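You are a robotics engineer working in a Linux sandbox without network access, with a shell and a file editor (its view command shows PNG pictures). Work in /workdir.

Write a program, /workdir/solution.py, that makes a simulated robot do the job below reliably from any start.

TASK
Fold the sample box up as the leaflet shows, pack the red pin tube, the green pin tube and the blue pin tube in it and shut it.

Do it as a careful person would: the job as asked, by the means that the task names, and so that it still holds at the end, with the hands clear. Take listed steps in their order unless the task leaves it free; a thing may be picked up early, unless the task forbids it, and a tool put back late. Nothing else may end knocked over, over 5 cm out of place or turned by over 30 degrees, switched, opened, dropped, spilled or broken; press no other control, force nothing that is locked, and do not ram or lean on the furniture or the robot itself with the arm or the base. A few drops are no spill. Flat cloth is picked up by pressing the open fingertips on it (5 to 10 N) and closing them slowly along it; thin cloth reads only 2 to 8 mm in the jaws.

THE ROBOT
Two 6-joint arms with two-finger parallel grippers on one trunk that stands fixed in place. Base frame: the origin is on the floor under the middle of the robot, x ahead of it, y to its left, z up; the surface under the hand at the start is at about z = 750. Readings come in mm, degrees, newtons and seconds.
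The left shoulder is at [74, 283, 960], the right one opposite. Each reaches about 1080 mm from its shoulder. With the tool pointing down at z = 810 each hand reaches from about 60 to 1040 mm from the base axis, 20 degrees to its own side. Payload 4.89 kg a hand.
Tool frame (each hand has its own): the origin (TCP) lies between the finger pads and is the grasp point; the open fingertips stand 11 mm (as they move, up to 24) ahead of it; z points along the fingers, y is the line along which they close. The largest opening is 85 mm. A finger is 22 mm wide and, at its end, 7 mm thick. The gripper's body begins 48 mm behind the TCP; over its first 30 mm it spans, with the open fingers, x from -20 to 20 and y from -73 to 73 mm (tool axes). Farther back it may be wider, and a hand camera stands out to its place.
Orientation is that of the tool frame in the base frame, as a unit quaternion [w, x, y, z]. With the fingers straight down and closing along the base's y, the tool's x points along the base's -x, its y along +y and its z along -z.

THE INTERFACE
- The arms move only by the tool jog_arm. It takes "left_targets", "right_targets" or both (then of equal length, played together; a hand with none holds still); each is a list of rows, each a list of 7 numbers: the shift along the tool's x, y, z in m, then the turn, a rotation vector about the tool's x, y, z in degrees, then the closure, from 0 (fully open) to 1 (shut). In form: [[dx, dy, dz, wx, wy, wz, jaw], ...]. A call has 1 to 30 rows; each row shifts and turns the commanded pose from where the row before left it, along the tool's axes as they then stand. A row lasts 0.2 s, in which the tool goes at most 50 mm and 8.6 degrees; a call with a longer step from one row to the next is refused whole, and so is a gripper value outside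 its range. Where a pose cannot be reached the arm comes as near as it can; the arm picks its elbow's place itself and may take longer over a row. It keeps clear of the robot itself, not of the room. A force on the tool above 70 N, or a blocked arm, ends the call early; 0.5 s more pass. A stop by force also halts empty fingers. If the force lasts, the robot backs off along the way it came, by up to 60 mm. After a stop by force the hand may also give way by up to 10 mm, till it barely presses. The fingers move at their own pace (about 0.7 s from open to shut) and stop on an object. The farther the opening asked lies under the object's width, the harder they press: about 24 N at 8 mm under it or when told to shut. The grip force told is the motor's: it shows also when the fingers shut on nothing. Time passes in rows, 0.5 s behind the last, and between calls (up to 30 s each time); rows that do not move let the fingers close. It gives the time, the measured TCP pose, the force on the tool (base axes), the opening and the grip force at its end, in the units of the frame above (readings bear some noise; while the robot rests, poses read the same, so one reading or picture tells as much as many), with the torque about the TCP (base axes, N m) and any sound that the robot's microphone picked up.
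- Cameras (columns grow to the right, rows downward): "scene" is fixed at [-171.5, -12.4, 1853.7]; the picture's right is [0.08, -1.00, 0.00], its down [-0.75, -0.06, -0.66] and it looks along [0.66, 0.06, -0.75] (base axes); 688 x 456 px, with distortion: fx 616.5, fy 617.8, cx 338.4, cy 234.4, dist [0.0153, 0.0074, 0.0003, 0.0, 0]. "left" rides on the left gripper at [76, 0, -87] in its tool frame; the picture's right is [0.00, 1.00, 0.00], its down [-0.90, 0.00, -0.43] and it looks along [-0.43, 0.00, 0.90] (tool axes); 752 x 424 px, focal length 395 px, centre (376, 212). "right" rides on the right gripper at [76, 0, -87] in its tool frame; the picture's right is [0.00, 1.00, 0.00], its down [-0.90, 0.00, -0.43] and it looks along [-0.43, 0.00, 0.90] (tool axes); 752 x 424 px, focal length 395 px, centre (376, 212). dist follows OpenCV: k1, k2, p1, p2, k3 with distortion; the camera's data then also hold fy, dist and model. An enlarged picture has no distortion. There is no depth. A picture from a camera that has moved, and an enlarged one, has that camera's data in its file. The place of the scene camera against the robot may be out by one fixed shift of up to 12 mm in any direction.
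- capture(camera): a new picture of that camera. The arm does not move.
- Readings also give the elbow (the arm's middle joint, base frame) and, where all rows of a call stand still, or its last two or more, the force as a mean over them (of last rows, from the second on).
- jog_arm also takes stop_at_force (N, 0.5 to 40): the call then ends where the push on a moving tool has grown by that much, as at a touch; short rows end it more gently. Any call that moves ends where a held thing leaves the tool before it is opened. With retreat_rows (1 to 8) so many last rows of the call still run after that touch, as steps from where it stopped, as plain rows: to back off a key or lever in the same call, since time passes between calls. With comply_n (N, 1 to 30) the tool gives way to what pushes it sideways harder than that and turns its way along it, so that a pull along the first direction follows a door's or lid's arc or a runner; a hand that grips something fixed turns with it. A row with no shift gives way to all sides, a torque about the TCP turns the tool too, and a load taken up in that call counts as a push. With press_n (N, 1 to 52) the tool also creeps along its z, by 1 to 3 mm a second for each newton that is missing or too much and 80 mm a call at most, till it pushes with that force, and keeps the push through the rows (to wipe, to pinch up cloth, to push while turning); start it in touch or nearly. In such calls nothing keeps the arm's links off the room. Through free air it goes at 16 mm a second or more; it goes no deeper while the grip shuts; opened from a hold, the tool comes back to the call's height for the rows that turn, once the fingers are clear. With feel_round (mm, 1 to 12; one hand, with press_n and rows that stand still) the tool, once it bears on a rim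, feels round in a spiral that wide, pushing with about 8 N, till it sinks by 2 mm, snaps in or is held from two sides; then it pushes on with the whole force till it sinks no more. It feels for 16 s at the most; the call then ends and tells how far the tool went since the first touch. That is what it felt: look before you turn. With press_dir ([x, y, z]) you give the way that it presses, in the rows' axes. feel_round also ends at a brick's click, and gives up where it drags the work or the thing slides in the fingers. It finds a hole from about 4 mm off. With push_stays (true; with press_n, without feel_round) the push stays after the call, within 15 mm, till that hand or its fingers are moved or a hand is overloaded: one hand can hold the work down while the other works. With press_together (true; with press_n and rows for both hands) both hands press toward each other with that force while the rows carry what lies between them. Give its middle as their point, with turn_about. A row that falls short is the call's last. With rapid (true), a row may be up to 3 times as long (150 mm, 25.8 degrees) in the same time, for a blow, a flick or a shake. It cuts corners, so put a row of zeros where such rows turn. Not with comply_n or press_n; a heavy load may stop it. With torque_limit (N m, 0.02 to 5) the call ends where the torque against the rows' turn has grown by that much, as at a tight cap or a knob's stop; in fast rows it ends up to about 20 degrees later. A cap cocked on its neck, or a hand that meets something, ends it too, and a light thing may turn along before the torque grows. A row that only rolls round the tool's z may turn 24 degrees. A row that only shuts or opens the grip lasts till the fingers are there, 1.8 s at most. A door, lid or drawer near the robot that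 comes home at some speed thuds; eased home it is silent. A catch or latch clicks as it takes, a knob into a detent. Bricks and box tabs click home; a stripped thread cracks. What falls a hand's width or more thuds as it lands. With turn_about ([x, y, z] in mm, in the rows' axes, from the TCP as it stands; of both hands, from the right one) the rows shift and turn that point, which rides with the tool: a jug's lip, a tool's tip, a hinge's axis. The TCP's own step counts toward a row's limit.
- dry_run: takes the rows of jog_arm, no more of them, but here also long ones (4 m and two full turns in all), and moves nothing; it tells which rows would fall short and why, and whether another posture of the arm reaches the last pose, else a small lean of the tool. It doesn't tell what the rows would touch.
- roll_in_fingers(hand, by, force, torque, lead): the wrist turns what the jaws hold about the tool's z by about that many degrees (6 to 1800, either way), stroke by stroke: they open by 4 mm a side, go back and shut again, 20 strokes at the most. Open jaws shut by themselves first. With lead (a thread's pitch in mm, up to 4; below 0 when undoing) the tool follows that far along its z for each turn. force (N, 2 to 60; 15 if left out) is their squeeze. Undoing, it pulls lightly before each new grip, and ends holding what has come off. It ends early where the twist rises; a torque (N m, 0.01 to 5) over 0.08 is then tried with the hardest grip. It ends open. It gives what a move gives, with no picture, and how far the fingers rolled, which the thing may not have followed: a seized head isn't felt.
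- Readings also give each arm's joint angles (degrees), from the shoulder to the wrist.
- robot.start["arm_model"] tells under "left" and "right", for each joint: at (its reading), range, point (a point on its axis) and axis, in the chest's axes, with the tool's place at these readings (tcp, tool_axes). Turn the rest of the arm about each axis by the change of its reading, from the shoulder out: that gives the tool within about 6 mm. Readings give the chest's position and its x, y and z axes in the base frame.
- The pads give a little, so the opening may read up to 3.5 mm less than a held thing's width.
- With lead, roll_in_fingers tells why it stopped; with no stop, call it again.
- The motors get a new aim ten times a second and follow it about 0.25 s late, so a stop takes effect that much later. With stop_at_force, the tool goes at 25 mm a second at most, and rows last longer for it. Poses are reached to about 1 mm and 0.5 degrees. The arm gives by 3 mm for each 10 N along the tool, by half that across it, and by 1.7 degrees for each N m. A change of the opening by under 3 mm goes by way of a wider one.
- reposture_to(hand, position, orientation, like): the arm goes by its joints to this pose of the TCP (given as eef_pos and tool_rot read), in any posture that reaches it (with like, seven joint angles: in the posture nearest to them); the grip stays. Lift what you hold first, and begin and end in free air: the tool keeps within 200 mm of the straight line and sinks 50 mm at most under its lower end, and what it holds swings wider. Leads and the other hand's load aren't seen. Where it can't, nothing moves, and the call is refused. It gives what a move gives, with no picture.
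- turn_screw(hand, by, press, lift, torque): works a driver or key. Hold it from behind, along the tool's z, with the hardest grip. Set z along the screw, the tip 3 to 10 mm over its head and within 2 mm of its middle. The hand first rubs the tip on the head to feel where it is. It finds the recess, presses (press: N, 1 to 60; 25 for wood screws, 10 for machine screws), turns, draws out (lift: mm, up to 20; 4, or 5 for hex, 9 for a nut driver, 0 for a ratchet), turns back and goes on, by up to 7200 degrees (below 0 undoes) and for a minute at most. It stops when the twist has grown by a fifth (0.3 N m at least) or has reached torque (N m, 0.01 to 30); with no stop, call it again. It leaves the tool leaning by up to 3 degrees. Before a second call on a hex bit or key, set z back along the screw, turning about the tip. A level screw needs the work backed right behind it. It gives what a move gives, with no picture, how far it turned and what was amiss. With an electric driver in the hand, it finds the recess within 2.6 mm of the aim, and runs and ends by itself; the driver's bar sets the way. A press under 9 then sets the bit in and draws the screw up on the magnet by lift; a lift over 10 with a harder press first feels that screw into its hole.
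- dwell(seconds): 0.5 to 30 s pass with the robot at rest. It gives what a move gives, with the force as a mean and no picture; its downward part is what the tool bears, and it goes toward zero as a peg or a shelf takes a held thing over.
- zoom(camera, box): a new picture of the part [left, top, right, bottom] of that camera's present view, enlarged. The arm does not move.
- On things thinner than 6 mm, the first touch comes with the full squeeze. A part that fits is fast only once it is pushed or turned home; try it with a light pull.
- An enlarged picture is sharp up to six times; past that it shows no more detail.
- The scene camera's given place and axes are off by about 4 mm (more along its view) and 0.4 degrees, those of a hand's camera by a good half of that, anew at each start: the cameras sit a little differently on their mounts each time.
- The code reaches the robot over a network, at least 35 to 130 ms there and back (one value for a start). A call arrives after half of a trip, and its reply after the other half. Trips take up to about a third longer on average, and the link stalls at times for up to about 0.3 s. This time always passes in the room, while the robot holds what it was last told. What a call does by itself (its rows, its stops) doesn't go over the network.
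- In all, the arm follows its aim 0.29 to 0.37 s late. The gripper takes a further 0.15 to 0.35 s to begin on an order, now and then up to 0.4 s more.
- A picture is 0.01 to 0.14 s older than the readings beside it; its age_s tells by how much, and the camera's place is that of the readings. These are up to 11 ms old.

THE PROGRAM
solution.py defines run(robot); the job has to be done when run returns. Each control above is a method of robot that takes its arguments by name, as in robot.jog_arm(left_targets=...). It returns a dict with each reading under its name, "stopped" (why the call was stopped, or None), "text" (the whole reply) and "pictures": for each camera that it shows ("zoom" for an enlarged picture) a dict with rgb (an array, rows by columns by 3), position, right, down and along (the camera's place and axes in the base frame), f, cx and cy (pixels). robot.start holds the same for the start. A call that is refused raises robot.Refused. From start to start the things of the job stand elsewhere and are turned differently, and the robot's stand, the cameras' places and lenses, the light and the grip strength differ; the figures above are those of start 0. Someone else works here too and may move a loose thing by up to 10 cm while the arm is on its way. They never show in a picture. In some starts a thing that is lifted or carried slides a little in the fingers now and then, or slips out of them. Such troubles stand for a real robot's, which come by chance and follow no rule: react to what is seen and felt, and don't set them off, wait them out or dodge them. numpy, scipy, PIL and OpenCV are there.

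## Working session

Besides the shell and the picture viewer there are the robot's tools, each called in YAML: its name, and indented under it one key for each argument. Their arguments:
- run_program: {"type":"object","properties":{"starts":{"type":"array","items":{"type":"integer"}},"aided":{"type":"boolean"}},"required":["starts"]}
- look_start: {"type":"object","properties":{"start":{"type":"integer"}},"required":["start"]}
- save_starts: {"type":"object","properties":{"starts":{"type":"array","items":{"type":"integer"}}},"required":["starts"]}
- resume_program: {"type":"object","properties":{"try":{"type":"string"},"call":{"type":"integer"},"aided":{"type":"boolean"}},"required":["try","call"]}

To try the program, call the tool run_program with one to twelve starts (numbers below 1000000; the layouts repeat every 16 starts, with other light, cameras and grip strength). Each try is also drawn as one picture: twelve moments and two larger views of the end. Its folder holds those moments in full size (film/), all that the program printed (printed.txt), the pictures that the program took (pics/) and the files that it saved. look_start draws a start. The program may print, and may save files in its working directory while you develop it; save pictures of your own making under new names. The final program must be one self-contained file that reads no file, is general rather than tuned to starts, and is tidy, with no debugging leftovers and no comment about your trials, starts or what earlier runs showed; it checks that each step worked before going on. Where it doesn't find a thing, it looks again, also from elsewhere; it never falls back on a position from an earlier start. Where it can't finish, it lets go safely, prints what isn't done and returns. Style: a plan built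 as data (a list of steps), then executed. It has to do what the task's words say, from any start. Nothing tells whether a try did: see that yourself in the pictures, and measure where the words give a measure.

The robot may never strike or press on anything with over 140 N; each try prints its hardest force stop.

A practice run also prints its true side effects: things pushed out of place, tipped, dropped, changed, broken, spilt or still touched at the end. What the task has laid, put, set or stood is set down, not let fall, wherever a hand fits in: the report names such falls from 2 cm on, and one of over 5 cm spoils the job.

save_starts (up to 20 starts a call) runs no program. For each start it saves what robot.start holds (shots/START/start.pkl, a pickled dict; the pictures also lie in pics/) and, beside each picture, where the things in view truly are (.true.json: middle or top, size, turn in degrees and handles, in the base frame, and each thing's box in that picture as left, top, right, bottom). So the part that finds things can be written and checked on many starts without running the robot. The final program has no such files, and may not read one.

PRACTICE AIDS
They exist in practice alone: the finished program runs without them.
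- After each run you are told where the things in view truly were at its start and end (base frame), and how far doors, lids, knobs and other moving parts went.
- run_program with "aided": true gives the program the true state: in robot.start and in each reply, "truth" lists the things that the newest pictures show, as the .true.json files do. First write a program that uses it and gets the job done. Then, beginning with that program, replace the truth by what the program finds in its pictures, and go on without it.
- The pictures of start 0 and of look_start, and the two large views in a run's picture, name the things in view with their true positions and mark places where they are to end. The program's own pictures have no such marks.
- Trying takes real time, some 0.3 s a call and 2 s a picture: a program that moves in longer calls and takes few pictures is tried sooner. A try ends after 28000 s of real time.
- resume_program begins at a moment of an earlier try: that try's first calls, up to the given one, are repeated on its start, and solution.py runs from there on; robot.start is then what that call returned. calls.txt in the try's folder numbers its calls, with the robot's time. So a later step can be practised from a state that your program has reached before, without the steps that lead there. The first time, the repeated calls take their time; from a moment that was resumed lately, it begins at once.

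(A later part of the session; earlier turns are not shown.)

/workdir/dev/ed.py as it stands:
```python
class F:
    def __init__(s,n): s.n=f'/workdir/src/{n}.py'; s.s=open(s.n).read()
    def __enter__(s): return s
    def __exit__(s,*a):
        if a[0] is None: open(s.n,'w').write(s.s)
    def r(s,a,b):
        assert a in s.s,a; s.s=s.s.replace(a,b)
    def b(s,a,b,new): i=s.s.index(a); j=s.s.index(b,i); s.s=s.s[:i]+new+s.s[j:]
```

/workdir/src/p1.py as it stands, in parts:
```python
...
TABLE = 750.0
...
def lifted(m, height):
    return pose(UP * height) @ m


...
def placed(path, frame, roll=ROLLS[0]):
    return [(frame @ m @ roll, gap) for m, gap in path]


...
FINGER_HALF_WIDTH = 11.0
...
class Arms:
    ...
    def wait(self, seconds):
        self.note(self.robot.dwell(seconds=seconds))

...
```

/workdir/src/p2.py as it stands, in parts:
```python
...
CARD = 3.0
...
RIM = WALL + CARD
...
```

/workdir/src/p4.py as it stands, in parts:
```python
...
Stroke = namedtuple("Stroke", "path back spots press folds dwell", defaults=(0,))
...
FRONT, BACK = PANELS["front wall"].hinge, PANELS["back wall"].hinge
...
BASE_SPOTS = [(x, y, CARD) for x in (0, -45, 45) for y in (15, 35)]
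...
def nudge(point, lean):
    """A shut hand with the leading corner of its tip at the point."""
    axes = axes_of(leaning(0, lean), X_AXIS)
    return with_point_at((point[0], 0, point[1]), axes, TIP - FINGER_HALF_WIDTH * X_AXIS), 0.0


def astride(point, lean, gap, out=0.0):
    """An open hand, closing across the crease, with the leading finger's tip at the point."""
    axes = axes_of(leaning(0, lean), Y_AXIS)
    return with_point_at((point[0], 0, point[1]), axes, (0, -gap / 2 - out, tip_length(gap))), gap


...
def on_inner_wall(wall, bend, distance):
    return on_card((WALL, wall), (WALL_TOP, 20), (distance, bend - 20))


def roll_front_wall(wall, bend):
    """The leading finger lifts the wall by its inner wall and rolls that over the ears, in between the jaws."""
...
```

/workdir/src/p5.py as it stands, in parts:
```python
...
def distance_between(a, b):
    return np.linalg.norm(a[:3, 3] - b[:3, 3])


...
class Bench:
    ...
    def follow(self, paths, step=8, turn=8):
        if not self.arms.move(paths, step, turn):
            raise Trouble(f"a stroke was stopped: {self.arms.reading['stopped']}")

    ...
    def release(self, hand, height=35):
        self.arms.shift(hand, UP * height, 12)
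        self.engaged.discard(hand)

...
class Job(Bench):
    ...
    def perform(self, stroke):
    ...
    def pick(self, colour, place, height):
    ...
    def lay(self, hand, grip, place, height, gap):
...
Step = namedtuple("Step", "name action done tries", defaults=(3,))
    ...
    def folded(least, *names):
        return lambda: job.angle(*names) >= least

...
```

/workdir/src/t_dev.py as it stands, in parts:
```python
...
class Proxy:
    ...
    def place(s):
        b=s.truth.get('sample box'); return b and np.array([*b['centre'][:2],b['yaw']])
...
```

run_program:
  starts: [2,6,7,8,14]
  aided: true

```text
start 2: the program ran to its end; ended at 1005 s after 456 calls; force stops 0; side effects: none; picture: runs/037_start2/film.png
truly, at the start (base frame, mm): sample box middle [774.0, 191.0, 751.0], turned -92.0 degrees; red pin tube middle [644.0, -185.0, 760.0], turned -102.0 degrees; sample box inside top [776.0, 191.0, 753.0], turned -92.0 degrees; green pin tube middle [721.0, -77.0, 760.0], turned -87.0 degrees; blue pin tube middle [833.0, -149.0, 760.0], turned 14.0 degrees; sample box inner wall middle [654.0, 195.0, 751.0], turned to 0.0 degrees (shut 90.0, open 0.0); sample box wall top middle [676.0, 194.0, 751.0], turned to -0.0 degrees (shut 90.0, open 0.0); sample box front wall middle [698.0, 194.0, 751.0], turned to -0.0 degrees (shut 90.0, open 0.0); sample box left front ear middle [701.0, 309.0, 751.0], turned to 0.0 degrees (shut 90.0, open 0.0); sample box right front ear middle [693.0, 78.0, 751.0], turned to 0.0 degrees (shut 90.0, open 0.0); sample box left side middle [778.0, 307.0, 751.0], turned to 0.0 degrees (shut 90.0, open 0.0); sample box right side middle [770.0, 76.0, 751.0], turned to 0.0 degrees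 (shut 90.0, open 0.0); sample box back wall middle [850.0, 189.0, 751.0], turned to -0.0 degrees (shut 90.0, open 0.0); sample box left back ear middle [853.0, 304.0, 751.0], turned to 0.0 degrees (shut 90.0, open 0.0)
truly, at the end (base frame, mm): sample box middle [725.0, 113.0, 751.0], turned -7.0 degrees; red pin tube middle [644.0, -185.0, 760.0], turned -102.0 degrees; sample box inside top [725.0, 115.0, 753.0], turned -7.0 degrees; green pin tube middle [770.0, -218.0, 760.0], turned 179.0 degrees; blue pin tube middle [833.0, -149.0, 760.0], turned 14.0 degrees; sample box left lid wing middle [637.0, 273.0, 752.0], turned to -0.0 degrees (shut 90.0, open 0.0); sample box left back ear middle [652.0, 175.0, 774.0], turned to 91.8 degrees (shut 90.0, open 0.0)
truly, parts that move: sample box inner wall turns from 90 (shut) to 0 (open) degrees: 0 at the start, 0 to 101.8 on the way, 53.6 at the end; sample box wall top turns from 90 (shut) to 0 (open) degrees: -0 at the start, -0 to 12.4 on the way, 0.5 at the end; sample box front wall turns from 90 (shut) to 0 (open) degrees: -0 at the start, -0.2 to 9.6 on the way, 0.1 at the end; sample box left front ear turns from 90 (shut) to 0 (open) degrees: 0 at the start, -10.5 to 158.1 on the way, 86.8 at the end; sample box right front ear turns from 90 (shut) to 0 (open) degrees: 0 at the start, -22.6 to 153 on the way, 73.6 at the end; sample box left side turns from 90 (shut) to 0 (open) degrees: 0 at the start, 0 to 139.2 on the way, 78.2 at the end; sample box right side turns from 90 (shut) to 0 (open) degrees: 0 at the start, 0 to 143.8 on the way, 86.3 at the end; sample box back wall turns from 90 (shut) to 0 (open) degrees: -0 at the start, -0.4 to 0.3 on the way, 0 at the end

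start 6: the program ran to its end; ended at 1440 s after 648 calls; force stops 0; side effects: none; picture: runs/037_start6/film.png
truly, at the start (base frame, mm): sample box middle [774.0, 155.0, 751.0], turned -142.0 degrees; red pin tube middle [482.0, -51.0, 760.0], turned 75.0 degrees; sample box inside top [775.0, 154.0, 753.0], turned -142.0 degrees; green pin tube middle [610.0, -60.0, 760.0], turned -143.0 degrees; blue pin tube middle [736.0, -171.0, 760.0], turned -150.0 degrees; sample box inner wall middle [701.0, 250.0, 751.0], turned to 0.0 degrees (shut 90.0, open 0.0); sample box right front ear middle [636.0, 146.0, 751.0], turned to 0.0 degrees (shut 90.0, open 0.0); sample box wall top middle [714.0, 233.0, 751.0], turned to -0.0 degrees (shut 90.0, open 0.0); sample box front wall middle [728.0, 215.0, 751.0], turned to -0.0 degrees (shut 90.0, open 0.0); sample box right side middle [682.0, 85.0, 751.0], turned to 0.0 degrees (shut 90.0, open 0.0); sample box left front ear middle [819.0, 286.0, 751.0], turned to 0.0 degrees (shut 90.0, open 0.0); sample box right back ear middle [728.0, 25.0, 751.0], turned to 0.0 degrees (shut 90.0, open 0.0); sample box left side middle [866.0, 226.0, 751.0], turned to 0.0 degrees (shut 90.0, open 0.0); sample box right lid wing middle [781.0, -27.0, 751.0], turned to 0.0 degrees (shut 90.0, open 0.0); sample box back wall middle [820.0, 95.0, 751.0], turned to -0.0 degrees (shut 90.0, open 0.0)
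truly, at the end (base frame, mm): sample box middle [616.0, -58.0, 751.0], turned -45.0 degrees; sample box inside top [617.0, -57.0, 753.0], turned -45.0 degrees; sample box wall top middle [578.0, -96.0, 790.0], turned to 81.1 degrees (shut 90.0, open 0.0)
truly, parts that move: sample box inner wall turns from 90 (shut) to 0 (open) degrees: 0 at the start, 0 to 120.3 on the way, 97.7 at the end; sample box right front ear turns from 90 (shut) to 0 (open) degrees: 0 at the start, -24.8 to 153.6 on the way, 89.5 at the end; sample box wall top turns from 90 (shut) to 0 (open) degrees: -0 at the start, -0 to 89 on the way, 81.1 at the end; sample box front wall turns from 90 (shut) to 0 (open) degrees: -0 at the start, -0 to 90.9 on the way, 89.3 at the end; sample box right side turns from 90 (shut) to 0 (open) degrees: 0 at the start, 0 to 144.7 on the way, 89.5 at the end; sample box left front ear turns from 90 (shut) to 0 (open) degrees: 0 at the start, -19.4 to 152.5 on the way, 89.5 at the end; sample box right back ear turns from 90 (shut) to 0 (open) degrees: 0 at the start, -24.7 to 165.3 on the way, 89.4 at the end; sample box left side turns from 90 (shut) to 0 (open) degrees: 0 at the start, 0 to 142.7 on the way, 89.5 at the end

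start 7: the program ran to its end; ended at 968 s after 448 calls; force stops 0; side effects: none; picture: runs/037_start7/film.png
truly, at the start (base frame, mm): sample box middle [779.0, 189.0, 751.0], turned -141.0 degrees; red pin tube middle [476.0, 39.0, 760.0], turned -165.0 degrees; sample box inside top [780.0, 188.0, 753.0], turned -141.0 degrees; green pin tube middle [583.0, -50.0, 760.0], turned 16.0 degrees; blue pin tube middle [650.0, -162.0, 760.0], turned -142.0 degrees; sample box inner wall middle [704.0, 283.0, 751.0], turned to 0.0 degrees (shut 90.0, open 0.0); sample box wall top middle [718.0, 266.0, 751.0], turned to -0.0 degrees (shut 90.0, open 0.0); sample box front wall middle [732.0, 249.0, 751.0], turned to -0.0 degrees (shut 90.0, open 0.0); sample box left front ear middle [821.0, 321.0, 751.0], turned to 0.0 degrees (shut 90.0, open 0.0); sample box right front ear middle [641.0, 177.0, 751.0], turned to 0.0 degrees (shut 90.0, open 0.0); sample box left side middle [870.0, 262.0, 751.0], turned to 0.0 degrees (shut 90.0, open 0.0); sample box right side middle [689.0, 117.0, 751.0], turned to 0.0 degrees (shut 90.0, open 0.0); sample box back wall middle [827.0, 130.0, 751.0], turned to -0.0 degrees (shut 90.0, open 0.0); sample box left back ear middle [916.0, 203.0, 751.0], turned to 0.0 degrees (shut 90.0, open 0.0); sample box right back ear middle [736.0, 59.0, 751.0], turned to 0.0 degrees (shut 90.0, open 0.0); sample box right lid wing middle [790.0, 7.0, 751.0], turned to 0.0 degrees (shut 90.0, open 0.0)
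truly, at the end (base frame, mm): sample box middle [688.0, 119.0, 752.0], turned -46.0 degrees; red pin tube middle [481.0, -12.0, 760.0], turned 136.0 degrees; sample box inside top [690.0, 120.0, 753.0], turned -46.0 degrees; green pin tube middle [504.0, -104.0, 760.0], turned -44.0 degrees; blue pin tube middle [650.0, -162.0, 760.0], turned -142.0 degrees; sample box left side middle [620.0, 190.0, 771.0], turned to 84.6 degrees (shut 90.0, open 0.0); sample box left back ear middle [673.0, 210.0, 772.0], turned to 92.7 degrees (shut 90.0, open 0.0); sample box left front ear middle [597.0, 135.0, 772.0], turned to 85.4 degrees (shut 90.0, open 0.0)
truly, parts that move: sample box inner wall turns from 90 (shut) to 0 (open) degrees: 0 at the start, 0 to 95.8 on the way, 50.2 at the end; sample box wall top turns from 90 (shut) to 0 (open) degrees: -0 at the start, -0 to 15.4 on the way, 1.9 at the end; sample box front wall turns from 90 (shut) to 0 (open) degrees: -0 at the start, -0.2 to 9.8 on the way, 0.2 at the end; sample box left front ear turns from 90 (shut) to 0 (open) degrees: 0 at the start, -17.5 to 155.3 on the way, 85.4 at the end; sample box right front ear turns from 90 (shut) to 0 (open) degrees: 0 at the start, -22.1 to 152.5 on the way, 84.1 at the end; sample box left side turns from 90 (shut) to 0 (open) degrees: 0 at the start, 0 to 142 on the way, 84.6 at the end; sample box right side turns from 90 (shut) to 0 (open) degrees: 0 at the start, 0 to 143.7 on the way, 86.1 at the end; sample box back wall turns from 90 (shut) to 0 (open) degrees: -0 at the start, -0.1 to 0.4 on the way, 0.1 at the end

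start 8: the program ran to its end; ended at 923 s after 420 calls; force stops 0; side effects: none; picture: runs/037_start8/film.png
truly, at the start (base frame, mm): sample box middle [818.0, 150.0, 751.0], turned -17.0 degrees; red pin tube middle [557.0, 3.0, 760.0], turned 155.0 degrees; sample box inside top [818.0, 151.0, 753.0], turned -17.0 degrees; green pin tube middle [687.0, 31.0, 760.0], turned -43.0 degrees; blue pin tube middle [717.0, -152.0, 760.0], turned -29.0 degrees; sample box left side middle [707.0, 184.0, 751.0], turned to 0.0 degrees (shut 90.0, open 0.0); sample box left back ear middle [730.0, 256.0, 751.0], turned to 0.0 degrees (shut 90.0, open 0.0); sample box left front ear middle [685.0, 111.0, 751.0], turned to 0.0 degrees (shut 90.0, open 0.0); sample box left lid wing middle [761.0, 323.0, 751.0], turned to 0.0 degrees (shut 90.0, open 0.0)
truly, at the end (base frame, mm): sample box middle [676.0, 150.0, 752.0], turned -51.0 degrees; red pin tube middle [829.0, -164.0, 760.0], turned 133.0 degrees; sample box inside top [677.0, 151.0, 753.0], turned -51.0 degrees; green pin tube middle [559.0, -17.0, 760.0], turned -47.0 degrees; blue pin tube middle [717.0, -152.0, 760.0], turned -29.0 degrees; sample box left side middle [614.0, 227.0, 771.0], turned to 83.5 degrees (shut 90.0, open 0.0); sample box left front ear middle [585.0, 173.0, 773.0], turned to 82.2 degrees (shut 90.0, open 0.0); sample box left back ear middle [669.0, 243.0, 773.0], turned to 90.4 degrees (shut 90.0, open 0.0); sample box left lid wing middle [725.0, 326.0, 752.0], turned to 0.0 degrees (shut 90.0, open 0.0)
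truly, parts that move: sample box left side turns from 90 (shut) to 0 (open) degrees: 0 at the start, 0 to 139.5 on the way, 83.5 at the end; sample box left back ear turns from 90 (shut) to 0 (open) degrees: 0 at the start, -11 to 163.5 on the way, 90.4 at the end; sample box left front ear turns from 90 (shut) to 0 (open) degrees: 0 at the start, -11.1 to 150.8 on the way, 82.2 at the end; sample box left lid wing turns from 90 (shut) to 0 (open) degrees: 0 at the start, 0 to 0 on the way, 0 at the end; sample box back wall turns from 90 (shut) to 0 (open) degrees: -0 at the start, -0 to 0.4 on the way, 0.1 at the end; sample box lid turns from 90 (shut) to 0 (open) degrees: -0 at the start, -0.1 to -0 on the way, -0.1 at the end; sample box front wall turns from 90 (shut) to 0 (open) degrees: -0 at the start, -0.3 to 9.9 on the way, 0.1 at the end; sample box lid flap turns from 90 (shut) to 0 (open) degrees: 0 at the start, 0 to 0 on the way, 0 at the end

start 14: the program ran to its end; ended at 1026 s after 455 calls; force stops 1, the hardest at 70 N; side effects: none; picture: runs/037_start14/film.png
truly, at the start (base frame, mm): sample box middle [718.0, 144.0, 751.0], turned -77.0 degrees; red pin tube middle [709.0, -174.0, 760.0], turned -52.0 degrees; sample box inside top [720.0, 144.0, 753.0], turned -77.0 degrees; green pin tube middle [752.0, -27.0, 760.0], turned 179.0 degrees; blue pin tube middle [904.0, -99.0, 760.0], turned -122.0 degrees; sample box left side middle [692.0, 256.0, 751.0], turned to 0.0 degrees (shut 90.0, open 0.0); sample box left back ear middle [765.0, 273.0, 751.0], turned to 0.0 degrees (shut 90.0, open 0.0); sample box left front ear middle [617.0, 239.0, 751.0], turned to 0.0 degrees (shut 90.0, open 0.0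); sample box left lid wing middle [839.0, 281.0, 751.0], turned to 0.0 degrees (shut 90.0, open 0.0); sample box back wall middle [792.0, 161.0, 751.0], turned to -0.0 degrees (shut 90.0, open 0.0); sample box front wall middle [645.0, 126.0, 751.0], turned to -0.0 degrees (shut 90.0, open 0.0); sample box wall top middle [623.0, 121.0, 751.0], turned to -0.0 degrees (shut 90.0, open 0.0); sample box inner wall middle [601.0, 116.0, 751.0], turned to -0.0 degrees (shut 90.0, open 0.0); sample box lid middle [861.0, 177.0, 751.0], turned to -0.0 degrees (shut 90.0, open 0.0); sample box lid flap middle [925.0, 192.0, 751.0], turned to 0.0 degrees (shut 90.0, open 0.0); sample box right side middle [745.0, 31.0, 751.0], turned to 0.0 degrees (shut 90.0, open 0.0)
truly, at the end (base frame, mm): sample box middle [690.0, 127.0, 752.0], turned 4.0 degrees; red pin tube middle [709.0, -174.0, 760.0], turned -52.0 degrees; sample box inside top [689.0, 128.0, 753.0], turned 4.0 degrees; green pin tube middle [809.0, -140.0, 760.0], turned 93.0 degrees; blue pin tube middle [904.0, -99.0, 760.0], turned -122.0 degrees; sample box left lid wing middle [575.0, 269.0, 752.0], turned to -0.0 degrees (shut 90.0, open 0.0); sample box lid flap middle [676.0, 339.0, 751.0], turned to -0.0 degrees (shut 90.0, open 0.0); sample box left back ear middle [608.0, 174.0, 774.0], turned to 93.3 degrees (shut 90.0, open 0.0); sample box lid middle [681.0, 273.0, 752.0], turned to -0.0 degrees (shut 90.0, open 0.0); sample box left side middle [589.0, 120.0, 770.0], turned to 78.5 degrees (shut 90.0, open 0.0)
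truly, parts that move: sample box left side turns from 90 (shut) to 0 (open) degrees: 0 at the start, 0 to 140.4 on the way, 78.5 at the end; sample box left back ear turns from 90 (shut) to 0 (open) degrees: 0 at the start, -13 to 168.6 on the way, 93.3 at the end; sample box left front ear turns from 90 (shut) to 0 (open) degrees: 0 at the start, -13 to 156.7 on the way, 86 at the end; sample box left lid wing turns from 90 (shut) to 0 (open) degrees: 0 at the start, 0 to 0 on the way, -0 at the end; sample box back wall turns from 90 (shut) to 0 (open) degrees: -0 at the start, -0 to 0.4 on the way, 0 at the end; sample box front wall turns from 90 (shut) to 0 (open) degrees: -0 at the start, -0.3 to 9.9 on the way, 0.5 at the end; sample box wall top turns from 90 (shut) to 0 (open) degrees: -0 at the start, -0 to 15 on the way, 1.6 at the end; sample box inner wall turns from 90 (shut) to 0 (open) degrees: -0 at the start, -0 to 97.2 on the way, 50.8 at the end
```

```bash
cd /workdir/dev; f(){ sed -E 's/ ?[RL](S|FE|BE)-?[0-9]+//g; s/\.0//g'; }; ./l 037_start6 "crease the inner" | f | cut -c1-130 | grep -v "/2 " | head -120;  ./l 037_start7 "crease the inner" | f | grep -v "/2 "| head -22;
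```

```text
## 165 crease the inner wall
 cast 50 right [0 15 4] lean 60 15
 peek 179 2/16 [683 130 -46] [[-8, 2, 31], [-2, -2, 7]] [0, 0]
 peek 181 4/16 [683 130 -46] [[-7, 2, 30], [-5, -8, 11]] [0, 0]
 peek 183 6/16 [685 131 -46] [[-3, 4, 31], [-10, -10, 2]] [0, 0]
 peek 185 8/16 FW4 [687 133 -46] [[4, 8, 28], [-13, -14, 1]] [0, 0]
 peek 187 10/16 WT14 IW14 [689 134 -47] [[7, 10, 27], [-14, -14, 5]] [0, 0]
 peek 189 12/16 FW6 WT10 IW46 [689 134 -47] [[6, 9, 30], [-2, -1, -1]] [0, 0]
 peek 191 14/16 FW10 WT13 IW52 [689 134 -47] [[7, 10, 28], [-2, -3, 0]] [0, 0]
 peek 193 16/16 FW10 WT15 IW72 [689 134 -47] [[7, 10, 28], [-7, -6, 3]] [0, 0]
 peek 196 1/1 WT4 IW37 [689 134 -47] [[6, 9, 30], [-0, -0, -0]] [0, 0]
 look 203 t512 [685.4 130.8 -46.8] WT3 IW37 err [1.4 -0.2 0.2] 
## 203 roll the front wall over the ears and lock its tabs
 cast 16 right [-0 35 6] lean 100 40
 peek 216 5/33 FW12 WT10 IW59 [686 131 -47] [[-7, 2, 38], [-1, -2, -1]] [0, 34.4]
 peek 218 10/33 FW37 WT12 IW67 [686 131 -47] [[-5, 1, 38], [-1, -2, -1]] [0, 38.5]
 peek 220 15/33 FW46 WT15 IW100 [686 131 -47] [[-4, 1, 38], [-4, -5, 8]] [0, 51]
 peek 222 20/33 FW90 WT14 IW110 [686 131 -47] [[-4, -0, 37], [-2, 2, 12]] [0, 27]
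 peek 224 25/33 FW91 WT48 IW98 [686 131 -47] [[-2, 1, 35], [-3, 2, 25]] [0, 26.4]
 peek 226 30/33 FW91 WT56 IW93 [686 131 -47] [[-3, 1, 35], [-2, 2, 28]] [0, 28.2]
 peek 228 35/33 FW91 WT59 IW99 [686 131 -47] [[-4, 1, 37], [0, 1, 15]] [0, 33.9]
 ! 231 stopped in row 2 (right hand): the held thing left the tool; the commanded pose is now the measured one [[0.2, 0, -0.5], [-
 look 257 t632 [656.2 107.2 -45.4] FW50 WT35 IW60 cpu1.3 err [1.2 0.2 -0.4] 
 cast 16 right [-0 35 6] lean 100 40
 peek 270 5/31 FW56 WT36 IW61 [656 107 -45] [[-7, -1, 38], [-1, -0, 1]] [0, 36.5]
 peek 272 10/31 FW63 WT37 IW63 [656 107 -45] [[-6, 0, 39], [0, -0, 1]] [0, 37]
 peek 274 15/31 FW82 WT39 IW66 [656 107 -45] [[-6, -1, 38], [-0, -1, 0]] [0, 30]
 peek 276 20/31 FW89 WT58 IW106 [656 107 -45] [[-6, -1, 39], [2, 3, 2]] [0, 18.6]
 peek 278 25/31 FW91 WT59 IW120 [656 107 -45] [[-5, -1, 39], [3, 3, 0]] [0, 9.1]
 peek 280 30/31 FW91 WT60 IW120 [657 107 -45] [[-5, -0, 37], [-4, -3, 19]] [0, 9.1]
 peek 282 35/31 FW91 WT60 IW120 [657 107 -45] [[-4, -2, 37], [-4, -2, 18]] [0, 9.1]
 > 295 heard: click, click
 look 305 t724 [659.5 106.7 -45.6] FW89 WT83 IW96 err [0.5 -0.3 0.4] 
## 305 pack the red pin tube
 tube 307 red [484 -49 750] -105 in box [-11.5 -234.3] ('err', ([2.5, -1.4, 10 ]), (0))
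 tube 318 red [649.4 87 753 ] -45 in box [7 -21] ('err', ([-1.7, 1.1, 10 ]), (0.6))
 look 323 t764 [659.6 106.7 -45.6] FW89 WT83 IW96 err [0.6 -0.3 0.4] 
 tube 325 red [648.9 87.6 753 ] -46 in box [6.1 -21 ] ('err', ([-0.9, 1 , 10 ]), (0.1))
 tube 335 red [645.5 89.9 753 ] -46 in box [2.1 -21.8] ('err', ([-1.1, 0.5, 10 ]), (0.4))
 look 339 t794 [659.6 106.6 -45.6] FW89 WT83 IW96 err [0.6 -0.4 0.4] 
## 339 pack the green pin tube
 tube 341 green [574.1 -193.6 750 ] -45 in box [154.5 -271.2] ('err', ([-1.2, 1 , 10 ]), (-0.2))
 ! 347 stopped in row 10 (right hand): the force on the tool changed by as much as was asked; the commanded pose now [[-0.1, 0, 0.
 tube 351 green [665.1 112.9 753 ] -46 in box [-0.6 8.3] ('err', ([-0.9, 0.7, 10 ]), (-0.1))
 look 355 t827 [659.6 106.7 -45.6] FW89 WT83 IW96 err [0.6 -0.3 0.4] 
## 355 pack the blue pin tube
 tube 357 blue [736.2 -172.6 750 ] 30 in box [253.2 -140.6] ('err', ([0.6, 1.5, 10 ]), (-0.4))
 ! 363 stopped in row 10 (right hand): the force on the tool changed by as much as was asked; the commanded pose now [[0.6, 0.4, 0
 tube 368 blue [688.2 128.3 753 ] 134 in box [4.6 35.6] ('err', ([4.9, -1.6, 10 ]), (-0.4))
 look 372 t866 [659.8 106.9 -45.6] FW89 WT83 IW96 err [0.8 -0.1 0.4] 
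 tube 374 blue [688.3 128.5 753 ] 134 in box [4.5 35.5] ('err', ([4.8, -1.4, 10 ]), (-0.3))
 ! 376 stopped in row 7 (right hand): the force on the tool changed by as much as was asked; the commanded pose now l [[-0.4, -0.4
pack the blue pin tube: the right hand met something on its way down
 look 381 t885 [659.6 106.7 -45.6] FW89 WT83 IW96 err [0.6 -0.3 0.4] 
 tube 383 blue [688.2 128.7 753 ] 134 in box [4.3 35.8] ('err', ([4.7, -1.4, 10 ]), (-0.4))
 ! 389 stopped in row 10 (right hand): the force on the tool changed by as much as was asked; the commanded pose now [[0.1, 0.5, -
 tube 393 blue [685.3 130.6 753 ] 134 in box [0.9 35.1] ('err', ([4.7, -1.4, 10 ]), (0.3))
 look 397 t915 [659.6 106.5 -45.6] FW89 WT83 IW96 err [0.6 -0.5 0.4] 
## 397 bring the lid within reach of both hands
 look 410 t948 [612.3 -54.9 -45.2] FW89 WT81 IW98 err [1.3 0.1 -0.2] 
## 410 fold up the left wing
 cast 46 left [30 155 4] lean -60 15
 look 429 t1005 [616 -57.6 -45.2] FW89 WT81 IW98 LW94 err [1 -0.6 -0.2] 
## 429 fold up the right wing
 cast 46 right [-30 155 4] lean 120 15
 look 446 t1060 [616.5 -57.7 -45.2] FW89 WT81 IW98 LW94 err [1.5 -0.7 -0.2] 
 cast 46 right [-30 155 4] lean 120 15
 look 463 t1113 [617 -57.9 -45.3] FW89 WT81 IW98 RW95 LW94 err [1 -0.9 -0.3] 
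## 463 fold up the flap
 cast 38 left [0 126 6] lean -80 40
 look 481 t1172 [616.4 -58.5 -45.2] FW89 WT81 IW98 RW100 LW94 err [1.4 -0.5 -0.2] 
 cast 38 left [-0 125 6] lean -100 40
 look 498 t1228 [616.6 -58.3 -45.2] FW89 WT81 IW98 F48 RW100 LW94 err [0.6 -0.3 -0.2] 
## 498 raise the lid
 cast 36 left [-0 -53 44] lean -80 40
 peek 512 3/21 FW91 WT81 IW98 L2 F65 RW100 LW94 [616 -58 -45] [[1, 0, -0], [-3, 0, 26]] [0.2, 0]
 peek 514 6/21 FW91 WT81 IW98 L12 F59 RW100 LW94 [616 -58 -45] [[2, 1, 0], [-4, 0, 25]] [0.2, 0]
 peek 516 9/21 FW91 WT81 IW98 L14 F60 RW100 LW94 [616 -58 -45] [[3, 1, 2], [-3, 1, 25]] [0.2, 0]
 peek 518 12/21 FW91 WT81 IW98 L15 F69 RW100 LW94 [616 -58 -45] [[-0, 3, 2], [-2, -0, 25]] [0.2, 0]
 peek 520 15/21 FW91 WT81 IW98 L23 F66 RW100 LW94 [616 -58 -45] [[0, 2, 7], [-2, -0, 25]] [0.2, 0]
 peek 522 18/21 FW91 WT81 IW98 L38 F56 RW100 LW94 [616 -58 -45] [[1, -0, 2], [-3, 0, 26]] [0.2, 0]
 peek 524 21/21 FW91 WT81 IW98 BW91 L44 F54 RW100 LW94 [616 -58 -45] [[-0, 1, 2], [-4, -0, 27]] [0.2, 0]
 peek 527 1/11 FW91 WT81 IW98 BW91 L44 F54 RW100 LW94 [616 -58 -45] [[-0, 0, 1], [-2, -0, 25]] [0.2, 0]
 peek 529 2/11 FW91 WT81 IW98 L39 F54 RW100 LW94 [616 -58 -45] [[-0, 0, 3], [-2, -0, 25]] [0.2, 0]
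 peek 531 3/11 FW91 WT81 IW98 L35 F54 RW100 LW94 [616 -58 -45] [[0, 0, 0], [-2, -0, 26]] [0.2, 0]
 peek 533 4/11 FW91 WT81 IW98 L34 F54 RW100 LW94 [616 -58 -45] [[0, 0, 2], [-2, -0, 25]] [0.2, 0]
 peek 535 5/11 FW91 WT81 IW98 L32 F54 RW100 LW94 [616 -58 -45] [[-1, 1, 2], [-2, 0, 25]] [0.2, 0]
 peek 537 6/11 FW91 WT81 IW98 L32 F54 RW100 LW94 [616 -58 -45] [[0, -0, 1], [-2, -0, 26]] [0.2, 0]
 peek 539 7/11 FW91 WT81 IW98 L32 F54 RW100 LW94 [616 -58 -45] [[-0, 1, 1], [-2, -1, 26]] [0.2, 0]
 peek 541 8/11 FW91 WT81 IW98 L31 F54 RW100 LW94 [616 -58 -45] [[0, 2, 2], [-2, -1, 25]] [0.2, 0]
 peek 543 9/11 FW91 WT81 IW98 L26 F53 RW100 LW94 [616 -58 -45] [[0, 0, 1], [-2, -1, 25]] [0.2, 0]
 peek 545 10/11 FW91 WT81 IW98 L23 F53 RW100 LW94 [616 -58 -45] [[1, 0, 0], [-2, -0, 26]] [0.2, 0]
 peek 547 11/11 FW91 WT81 IW98 L22 F53 RW100 LW94 [616 -58 -45] [[-0, -1, -0], [-1, 0, 25]] [0.2, 0]
 look 554 t1308 False [616.6 -58.3 -45.2] FW89 WT81 IW98 BW91 L22 F53 RW100 LW94 cpu1.4 err [-0.4 -0.3 -0.2] 
 look 560 t1320 False [616.6 -58.3 -45.2] FW89 WT81 IW98 BW91 L22 F53 RW100 LW94 cpu1.2 err [-0.4 -0.3 -0.2] 
 look 566 t1332 [618 -58.3 -45.1] FW89 WT81 IW98 BW49 L22 F53 RW100 LW94 err [1 -0.3 -0.1] 
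## 566 shut the lid with its wings and flap inside
 cast 42 left [0 -53 44] lean -120 40
 peek 579 1/6 FW89 WT81 IW98 BW49 L22 F53 RW100 [617 -58 -45] [[0, 0, -0], [-0, 1, 20]] [76, 0]
 peek 581 2/6 FW89 WT81 IW98 BW51 L22 F53 RW100 LW94 [617 -58 -45] [[0, -0, 0], [-2, 2, 19]] [76, 0]
 peek 583 3/6 FW89 WT81 IW98 BW65 L25 F53 RW100 LW94 [617 -58 -45] [[0, 0, 0], [-1, 2, 20]] [76, 0]
 peek 585 4/6 FW89 WT81 IW98 BW78 L29 F53 RW100 LW94 [617 -58 -45] [[0, 1, -0], [-1, 0, 20]] [76, 0]
 peek 587 5/6 FW90 WT81 IW98 BW86 L32 F53 RW100 LW94 [617 -58 -45] [[0, 0, 1], [-0, 1, 19]] [76.3, 0]
 peek 589 6/6 FW90 WT81 IW98 BW91 L36 F53 RW100 [617 -58 -45] [[0, 0, 1], [-1, 1, 19]] [76.3, 0]
 peek 593 1/4 FW89 WT81 IW98 BW91 L46 F53 RW100 LW94 [617 -58 -45] [[-0, 1, 0], [0, -1, -0]] [76.1, 0]
 peek 595 2/4 FW89 WT81 IW98 BW91 L56 F53 RW100 LW94 [617 -58 -45] [[1, 2, 1], [0, 1, -0]] [76.6, 0]
 peek 597 3/4 FW89 WT81 IW98 BW91 L63 F53 RW100 LW94 [617 -58 -45] [[-1, 1, 2], [-0, 0, -0]] [76.6, 0]
 peek 599 4/4 FW89 WT81 IW98 BW91 L70 F53 RW100 LW94 [616 -60 -45] [[2, 2, 2], [-1, -0, -0]] [76.6, 0]
 peek 603 1/7 FW89 WT81 IW98 BW91 L70 F53 RW100 LW94 [615 -60 -45] [[1, 0, 2], [-0, -0, 0]] [76.6, 0]
 peek 605 2/7 FW89 WT81 IW98 BW91 L70 F53 RW100 LW94 [615 -60 -45] [[1, -0, 1], [0, 0, -0]] [76.6, 0]
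 peek 607 3/7 FW89 WT81 IW98 BW89 L72 F61 RW100 [615 -60 -45] [[3, 1, 0], [-3, -2, 1]] [76.6, 0]
 peek 609 4/7 FW89 WT81 IW98 BW86 L76 F76 RW100 [615 -60 -45] [[4, 3, -2], [-3, -4, 3]] [77.1, 0]
 peek 611 5/7 FW89 WT81 IW98 BW84 L77 F85 RW100 [615 -60 -45] [[4, 3, -1], [-5, -2, 3]] [77.1, 0]
 ! 612 stopped in row 1 (left hand): the held thing left the tool; the commanded pose is now the measured one [[3.3, 1.5, 0.4], [-
 peek 613 6/7 FW89 WT81 IW98 BW84 L78 F92 RW100 [616 -59 -45] [[3, 2, 0], [-4, -4, 1]] [77, 0]
 peek 615 7/7 FW89 WT81 IW98 BW84 L78 F103 RW100 [617 -58 -45] [[4, 4, -1], [-6, -6, 3]] [77, 0]
 peek 617 1/4 FW89 WT81 IW98 BW85 L80 F103 RW100 [618 -58 -45] [[5, 5, -0], [-6, -5, 0]] [77, 0]
 peek 619 2/4 FW89 WT81 IW98 BW86 L85 F103 RW99 [618 -58 -45] [[4, 6, -0], [-7, -6, 0]] [78.3, 0]
 peek 621 3/4 FW89 WT81 IW98 BW86 L85 F103 RW99 [618 -58 -45] [[5, 6, 0], [-6, -5, 1]] [78.3, 0]

## 192 crease the inner wall
 cast 50 right [0 15 4] lean 60 15
 peek 206 2/16 [689 120 -45] [[-9, 2, 40], [0, 1, 0]] [0, 0]
 peek 208 4/16 [690 120 -45] [[-6, 3, 39], [-10, -10, 1]] [0, 0]
 peek 210 6/16 FW2 [692 122 -45] [[1, 5, 37], [-13, -14, 0]] [0, 0]
 peek 212 8/16 WT10 IW10 [693 123 -45] [[5, 8, 37], [-15, -17, 4]] [0, 0]
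 peek 214 10/16 WT15 IW30 [694 124 -45] [[6, 11, 36], [-11, -10, 7]] [0, 0]
 peek 216 12/16 WT12 IW57 [694 124 -45] [[6, 10, 36], [-6, -5, 11]] [0, 0]
 peek 218 14/16 WT11 IW78 [694 124 -45] [[6, 10, 36], [-2, -4, 9]] [0, 0]
 peek 220 16/16 WT10 IW95 [694 124 -45] [[6, 10, 36], [-1, -2, 9]] [0, 0]
 peek 223 1/1 WT3 IW50 [694 123 -45] [[5, 10, 37], [0, 0, 0]] [0, 0]
 look 230 t575 [690.1 122.5 -45.2] WT3 IW50 err [0.1 1.5 -0.2] 
## 230 roll the front wall over the ears and lock its tabs
 cast 16 right [-0 35 6] lean 100 40
 peek 243 5/33 WT2 IW50 [691 121 -45] [[-8, -1, 38], [-0, -0, 0]] [0.1, 33.9]
 peek 245 10/33 WT2 IW50 [691 121 -45] [[-6, -0, 37], [0, -0, -0]] [0.1, 36]
 peek 247 15/33 WT2 IW50 [691 121 -45] [[-6, -0, 37], [0, -0, 0]] [0.1, 34.1]
 peek 249 20/33 WT2 IW50 [692 121 -45] [[-5, -1, 36], [-0, 0, -0]] [0.1, 24.4]
 peek 251 25/33 WT2 IW50 [692 121 -45] [[-4, -1, 36], [-0, -0, -0]] [0.1, 0]
 peek 253 30/33 WT2 IW50 [692 121 -45] [[-5, -2, 37], [0, -0, -1]] [0.1, 0]
 peek 255 35/33 WT2 IW50 [692 121 -45] [[-4, -1, 36], [-0, -1, -1]] [0.1, 0]
```

```bash
cd /workdir/dev; f(){ sed -E 's/ ?[RL](S|FE|BE)-?[0-9]+//g; s/\.0//g; s/FW89 WT81 IW98//'; }; ./l 037_start6 "peek 621" | f | cut -c1-130 | head -20; for s in 2 7 8 14; do echo "--$s"; ./l 037_start$s "fold up the first" "crease the inner" | grep -v "^ cast\|straighten" | sed -E 's/look [0-9]+ t[0-9]+ \[[^]]*\]//; s/in box \[[^]]*\]//; s/fold (up|in) the//' | cut -c1-110 | tr '\n' ' ' | sed 's/##/\n/g'; done; grep "!" ../runs/037_start14/log.txt | cut -c1-250
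```

```text
, 0]
 peek 621 3/4  BW86 L85 F103 RW99 [618 -58 -45] [[5, 6, 0], [-6, -5, 1]] [78.3, 0]
 peek 623 4/4  BW86 L90 F88 RW99 [618 -58 -45] [[5, 2, 5], [-3, -2, -0]] [77.1, 0]
 peek 625 1/1  BW87 L91 F88 RW99 [616 -58 -45] [[2, 2, 3], [-0, -1, -0]] [75.9, 0]
 ! 626 stopped in row 4 (left hand): the held thing left the tool; the commanded pose is now the measured one [[0.3, 0, -1.2], [0.
 peek 627 1/1  BW88 L94 F85 RW99 [616 -58 -45] [[0, 0, -1], [0, -0, 1]] [78.5, 0]
 peek 629 1/2  BW87 L95 F84 RW99 [616 -58 -45] [[0, -1, -0], [1, 0, 1]] [83.9, 0]
 peek 631 2/2  BW87 L95 F84 RW99 [616 -58 -45] [[1, 0, 0], [0, 0, -0]] [83.9, 0]
 peek 637 1/2  BW87 L95 F84 RW99 LW93 [616 -58 -45] [[0, 1, 0], [0, 1, -0]] [83.9, 0]
 peek 639 2/2  BW87 L95 F84 RW99 LW93 [616 -58 -45] [[0, -1, 0], [1, 0, 0]] [83.9, 0]
shut the lid with its wings and flap inside: the right hand found nothing to press on
 look 646 t1432 [617.5 -59.1 -45.2]  BW87 L95 F84 RW99 LW93 err [1.5 -1.1 -0.2] 
--2
  
 32  first side   LS83 err [-0.1 1.7 0.1]  
 48 lay the blank within reach of both hands  tube 50 green [722.4 -77.2 750 ] 93  ('err', ([0.3, 1.3, 10 ]), (0.0))  tube 60 green [769.5 -216.7 750 ] -1  ('err', ([0.5, -1.3, 10 ]), (0.2))   LS83 err [0 1.8 0.1]    LS83 err [-0.2 1 0.1]  
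 77  second side   RFE-9 LS83 err [-0.8 0.9 0.1]    RS85 RFE-10 RBE-9 LS83 err [-0.2 1.1 0.2]  
 118  right front ear   RS86 RFE84 RBE-10 LS83 err [-0.6 1.3 0.2]  
 136  right back ear   RS82 RFE84 RBE-10 LS83 err [-0 1.3 0.2]    RS79 RFE84 RBE93 LS83 err [-0.4 1.4 0.3]  
 166  left front ear   RS79 RFE84 RBE99 LS79 LFE87 err [-0 1.4 0.3]  
 186  left back ear   RS79 RFE84 RBE99 LS78 LFE87 LBE92 err [0.4 1.2 0.3]  
 200  --7
  
 29  first side   LS85 LFE-6 err [0.1 1 0.1]  
 47 lay the blank within reach of both hands  tube 49 red [473.7 40 750 ] 15  ('err', ([1.9, -1.6, 10 ]), (-0.2))  ! 55 stopped in row 6 (left hand): the force on the tool changed by as much as was asked; the commanded pose   tube 59 red [928.8 267.7 750 ] -45  ('err', ([-0.1, -1.1, 13 ]), (-0.8))  tube 61 green [584.4 -48 750 ] -164  ('err', ([1.9, 1.5, 10 ]), (0.3))  tube 71 green [505.6 -102.8 750 ] 136  ('err', ([0.3, 2 , 10 ]), (0.1))   LS68 LFE-6 LBE-7 cpu1.0 err [-0.5 1.7 0.2]   tube 78 red [926.7 268.7 753 ] -44  ('err', ([2.1, -0.3, 10 ]), (-0.2))  tube 88 red [479.3 -10.6 750 ] -44  ('err', ([2.2, 0.2, 10 ]), (-0.3))   LS68 LFE-6 LBE-6 err [-0.1 1 0.3]    LS84 LFE-4 LBE-4 err [0.6 1.2 0.6]  
 107  second side   RS86 RFE-10 LS84 LFE-4 LBE-5 err [-0.2 1.6 0.4]  
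 126  right front ear   RS82 RFE84 RBE-10 LS84 LFE-4 LBE-5 err [0.2 1.8 0.4]  
 144  right back ear   RS80 RFE84 RBE91 LS84 LFE-4 LBE-5 err [0.4 2 0.5]  
 159  left front ear   RS80 RFE84 RBE91 LS80 LFE85 LBE-5 err [-0.4 2 0.4]  
 177  left back ear   RS80 RFE84 RBE91 LS79 LFE85 LBE93 err [0.1 1.8 0.4]  
 192  --8
  
 28  first side   LS83 err [0.7 -1.4 -0.4]  
 44 lay the blank within reach of both hands  tube 46 red [555.1 1.4 750 ] -25  ('err', ([1.1, 2.3, 10 ]), (0.2))  tube 56 red [827.6 -165.2 750 ] -47  ('err', ([0.1, 1.9, 10 ]), (-0.0))  tube 58 green [688.2 27.5 750 ] 137  ('err', ([3.3, -1.7, 10 ]), (-0.3))  tube 68 green [560.3 -20.4 750 ] 133  ('err', ([3.3, -1.4, 10 ]), (0.4))   LS83 err [0.9 -1.3 -0.4]    LS83 err [0.9 -1.9 0.1]  
 84  second side   RS83 LS83 err [0.8 -1.1 0.1]  
 102  right front ear   RS80 RFE84 LS83 err [0 -1.8 0.1]  
 120  right back ear   RS78 RFE84 RBE94 LS83 err [0.2 -2.1 0.1]  
 135  left front ear   RS78 RFE84 RBE94 LS80 LFE83 err [0.4 -1.9 0.2]  
 150  left back ear   RS78 RFE84 RBE94 LS79 LFE83 LBE91 err [0.2 -1.9 0.1]  
 165  --14
  
 27  first side   LS84 err [-0.4 0.6 0 ]  
 43 lay the blank within reach of both hands  tube 45 green [750.1 -27.5 750 ] -1  ('err', ([1.9, 0.5, 10 ]), (0.0))  tube 56 green [808.2 -136.1 750 ] -87  ('err', ([3.9, 0.6, 10 ]), (-0.2))   LS84 err [-0.6 0.8 0 ]    LS84 err [-1 0.1 0.1]  
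 73  second side   RFE-9 LS84 err [-1.2 0 0.1]    RS85 RFE-12 RBE-9 LS84 err [-1.3 1 0 ]  
 114  right front ear   RS87 RFE84 RBE-12 LS84 err [-0.8 0.9 -0.1]  
 131  right back ear   RS84 RFE84 RBE-12 LS84 err [-0.8 0.2 -0.1]    RS80 RFE84 RBE91 LS84 err [-0.3 0.2 -0.1]  
 163  left front ear   RS80 RFE84 RBE98 LS80 LFE86 err [-0.4 0.4 -0.1]  
 183  left back ear   RS80 RFE84 RBE98 LS78 LFE86 LBE94 err [-1.3 0.6 -0.2]  
 199     ! 282 stopped in row 6 (right hand): the force on the tool passed its limit at 70 N (the readings are from after the [[-0.1, 1.0, 1.6], [-1.6, 1.1, 1.0]]
```

View /workdir/runs/037_start6/film.png

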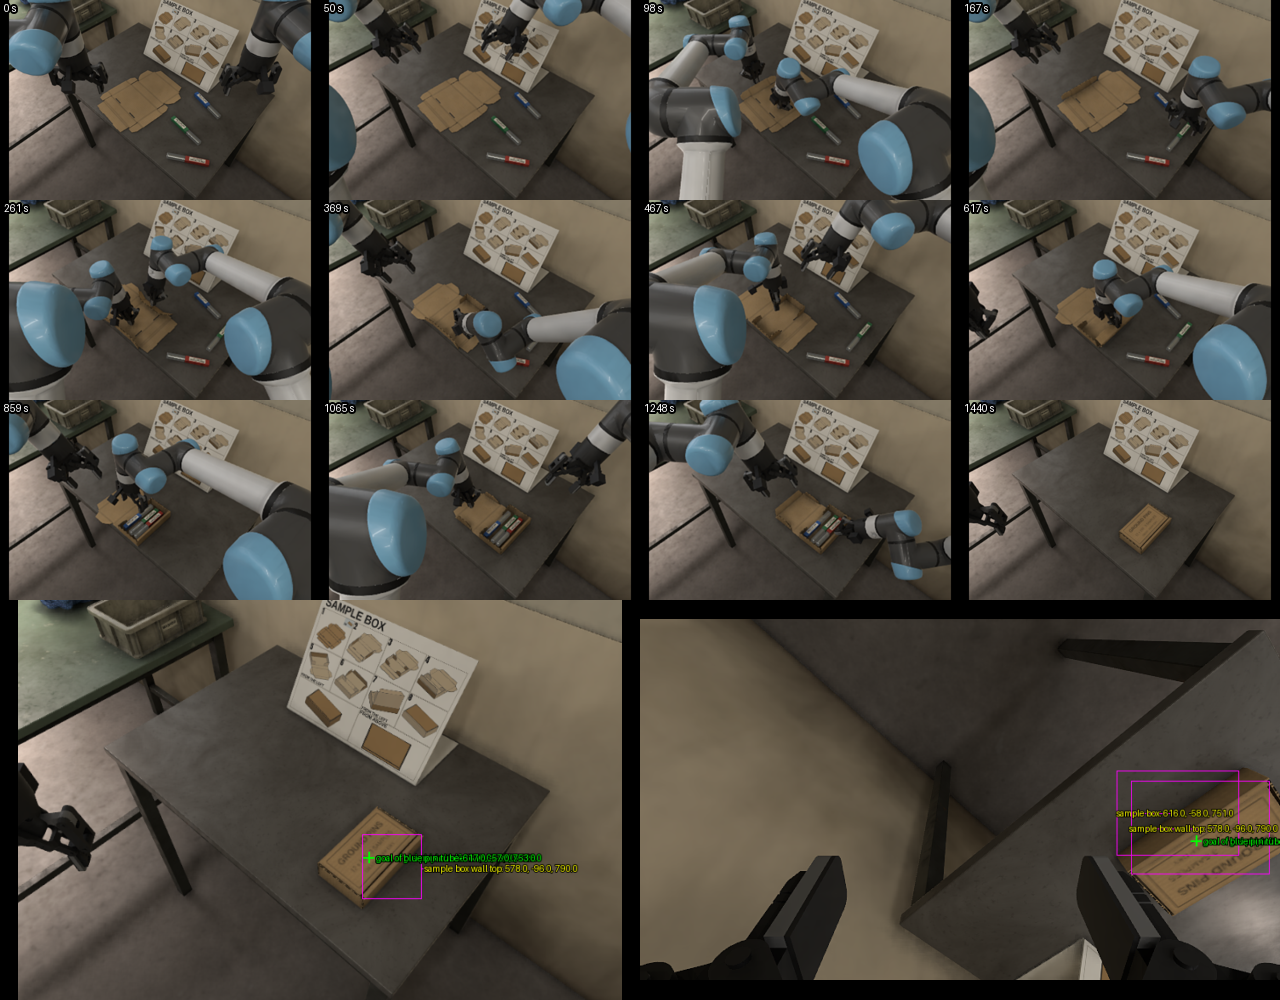

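```bash
cd /workdir/dev; python3 - <<'EOF'
from ed import F
with F('p4') as f:
    f.b('def curl_inner_wall','def on_inner_wall','''def prise_inner_wall():
    """Takes up the edge of the inner wall while the front wall still lies flat."""
    points = ((88, 8), (88, 0), (82, 0), (76, 0), (72.5, 0), (71.5, 5), (70, 11), (67, 14), (62, 17), (55, 22), (88, 22))
    leans = (-1, -1, -1, -1, -1, -1, 0, 10, 14, 14, 10)
    return Stroke(placed(map(nudge, points, leans), FRONT), [], BASE_SPOTS, 18, {"wall top": 4, "inner wall": 24})


''')
    f.r('''def roll_front_wall(wall, bend):
    """The leading finger lifts the wall by its inner wall and rolls that over the ears, in between the jaws."""''','''def roll_front_wall(wall, bend):
    """Lifts the front wall by its inner wall, then rolls that over the ears with the tip's trailing corner."""
    firm = max(bend, np.clip(bend + 28, 60, 80))
    path = [nudge((95, 5), 10), nudge((78, 5), 10), nudge((70, 11), 20)]
    if wall > 10:
        path = [nudge(on_inner_wall(wall, firm, 25) + (30, 0), 30)]
    for stage in np.linspace((wall + 3, firm), (85, max(firm, 78)), 12):
        path.append(nudge(on_inner_wall(*stage, 25), np.clip(168 - sum(stage), 0, 30)))
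    over = [nudge(on_inner_wall(85, angle, 26) - (2 * FINGER_HALF_WIDTH, 0), 0)
            for angle in np.linspace(max(firm, 80), 165, 10)]
    back = over[::-1] + [nudge((-40, 70), 0)]
    return Stroke(placed(path + over, FRONT), placed(back, FRONT), BASE_SPOTS, 18,
                  {"front wall": 50, "wall top": 33, "inner wall": 60}, 2)


def gather_front_wall(wall, bend):
    """The leading finger of an open hand rolls the creased wall up again, which leaves it between the jaws."""''')
    f.r("path = [astride(p, 25, np.interp(p[1], (25, 50), (14, 36)), 6) for p in [points[0] + (25, -6)] + points]","path = [astride(p, 25, 36, 6) for p in [points[0] + (12, 12)] + points]")
with F('p5') as f:
    f.r('stroke = roll_front_wall(self.angle("front wall"), self.angle("wall top", "inner wall"))','stroke = gather_front_wall(*self.front_wall())')
    f.r('''    def lock_front_wall(''','''    def front_wall(self):
        return self.angle("front wall"), self.angle("wall top", "inner wall")

    def lock_front_wall(''')
    f.b('        Step("crease the inner wall"','             folded(250','''        Step("prise up the inner wall", lambda n: job.perform(prise_inner_wall()),
             folded(13, "front wall", "wall top", "inner wall"), 4),
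        Step("roll the front wall over the ears", lambda n: job.perform(roll_front_wall(*job.front_wall())),
             folded(115, "front wall", "wall top", "inner wall")),
        Step("lock the front wall's tabs", job.lock_front_wall,
''')
    f.r("self.pick(colour, spot, 28)","self.pick(colour, spot)"); f.r("spot, 28, 36)","spot, 36)")
    f.r("z=CARD), 47)","z=CARD))"); f.r("z=CARD), 47, 24)","z=CARD), 24)")
    f.r("def pick(self, colour, place, height)","def pick(self, colour, place)"); f.r("lifted(tube @ grip, height)","lifted(tube @ grip, TABLE + CARRY - tube[2, 3])")
    f.r("def lay(self, hand, grip, place, height, gap)","def lay(self, hand, grip, place, gap)"); f.r("height - (place[2, 3] - TABLE)","TABLE + CARRY - place[2, 3]")
    f.r("WORK_DEPTH = 420.0","CARRY = RIM + 6\nWORK_DEPTH = 420.0")
    f.r("0.1 * distance_between(spots[i], places[colour]) - rooms[i]","0.3 * distance_between(spots[i], places[colour]) - rooms[i]")
    f.r("[(pinch, 0)] * 6 + [(lifted(pinch, -depth), 0) for depth in (4, 4, 8, 8)]})\n        self.arms.wait(4)\n        self.release(holder)\n        self.follow({worker: [(pinch, 0)] * 2})","[(pinch, 0)] * 6})\n        self.release(holder)")
with F('t_dev') as f:
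    f.r("k=max(1,n//6)","k=2 if n>2 else 3")
    f.r("n=max(map(len,paths.values()));","n=max(map(len,paths.values()))\n        if n<3: return super().follow(paths,step,turn)\n       ")
EOF
cat > f <<'EOF'
#!/bin/bash
/workdir/dev/l "$@" | sed -E 's/ ?[RL](S|FE|BE)-?[0-9]+//g; s/\.0//g' | cut -c1-140
EOF
chmod +x f; ./mk true "peek=fold up the second" "resume=037_start2:fold up the second" "stop=fold in"
```

```text
037_start2 call 77 fold up the second side
```

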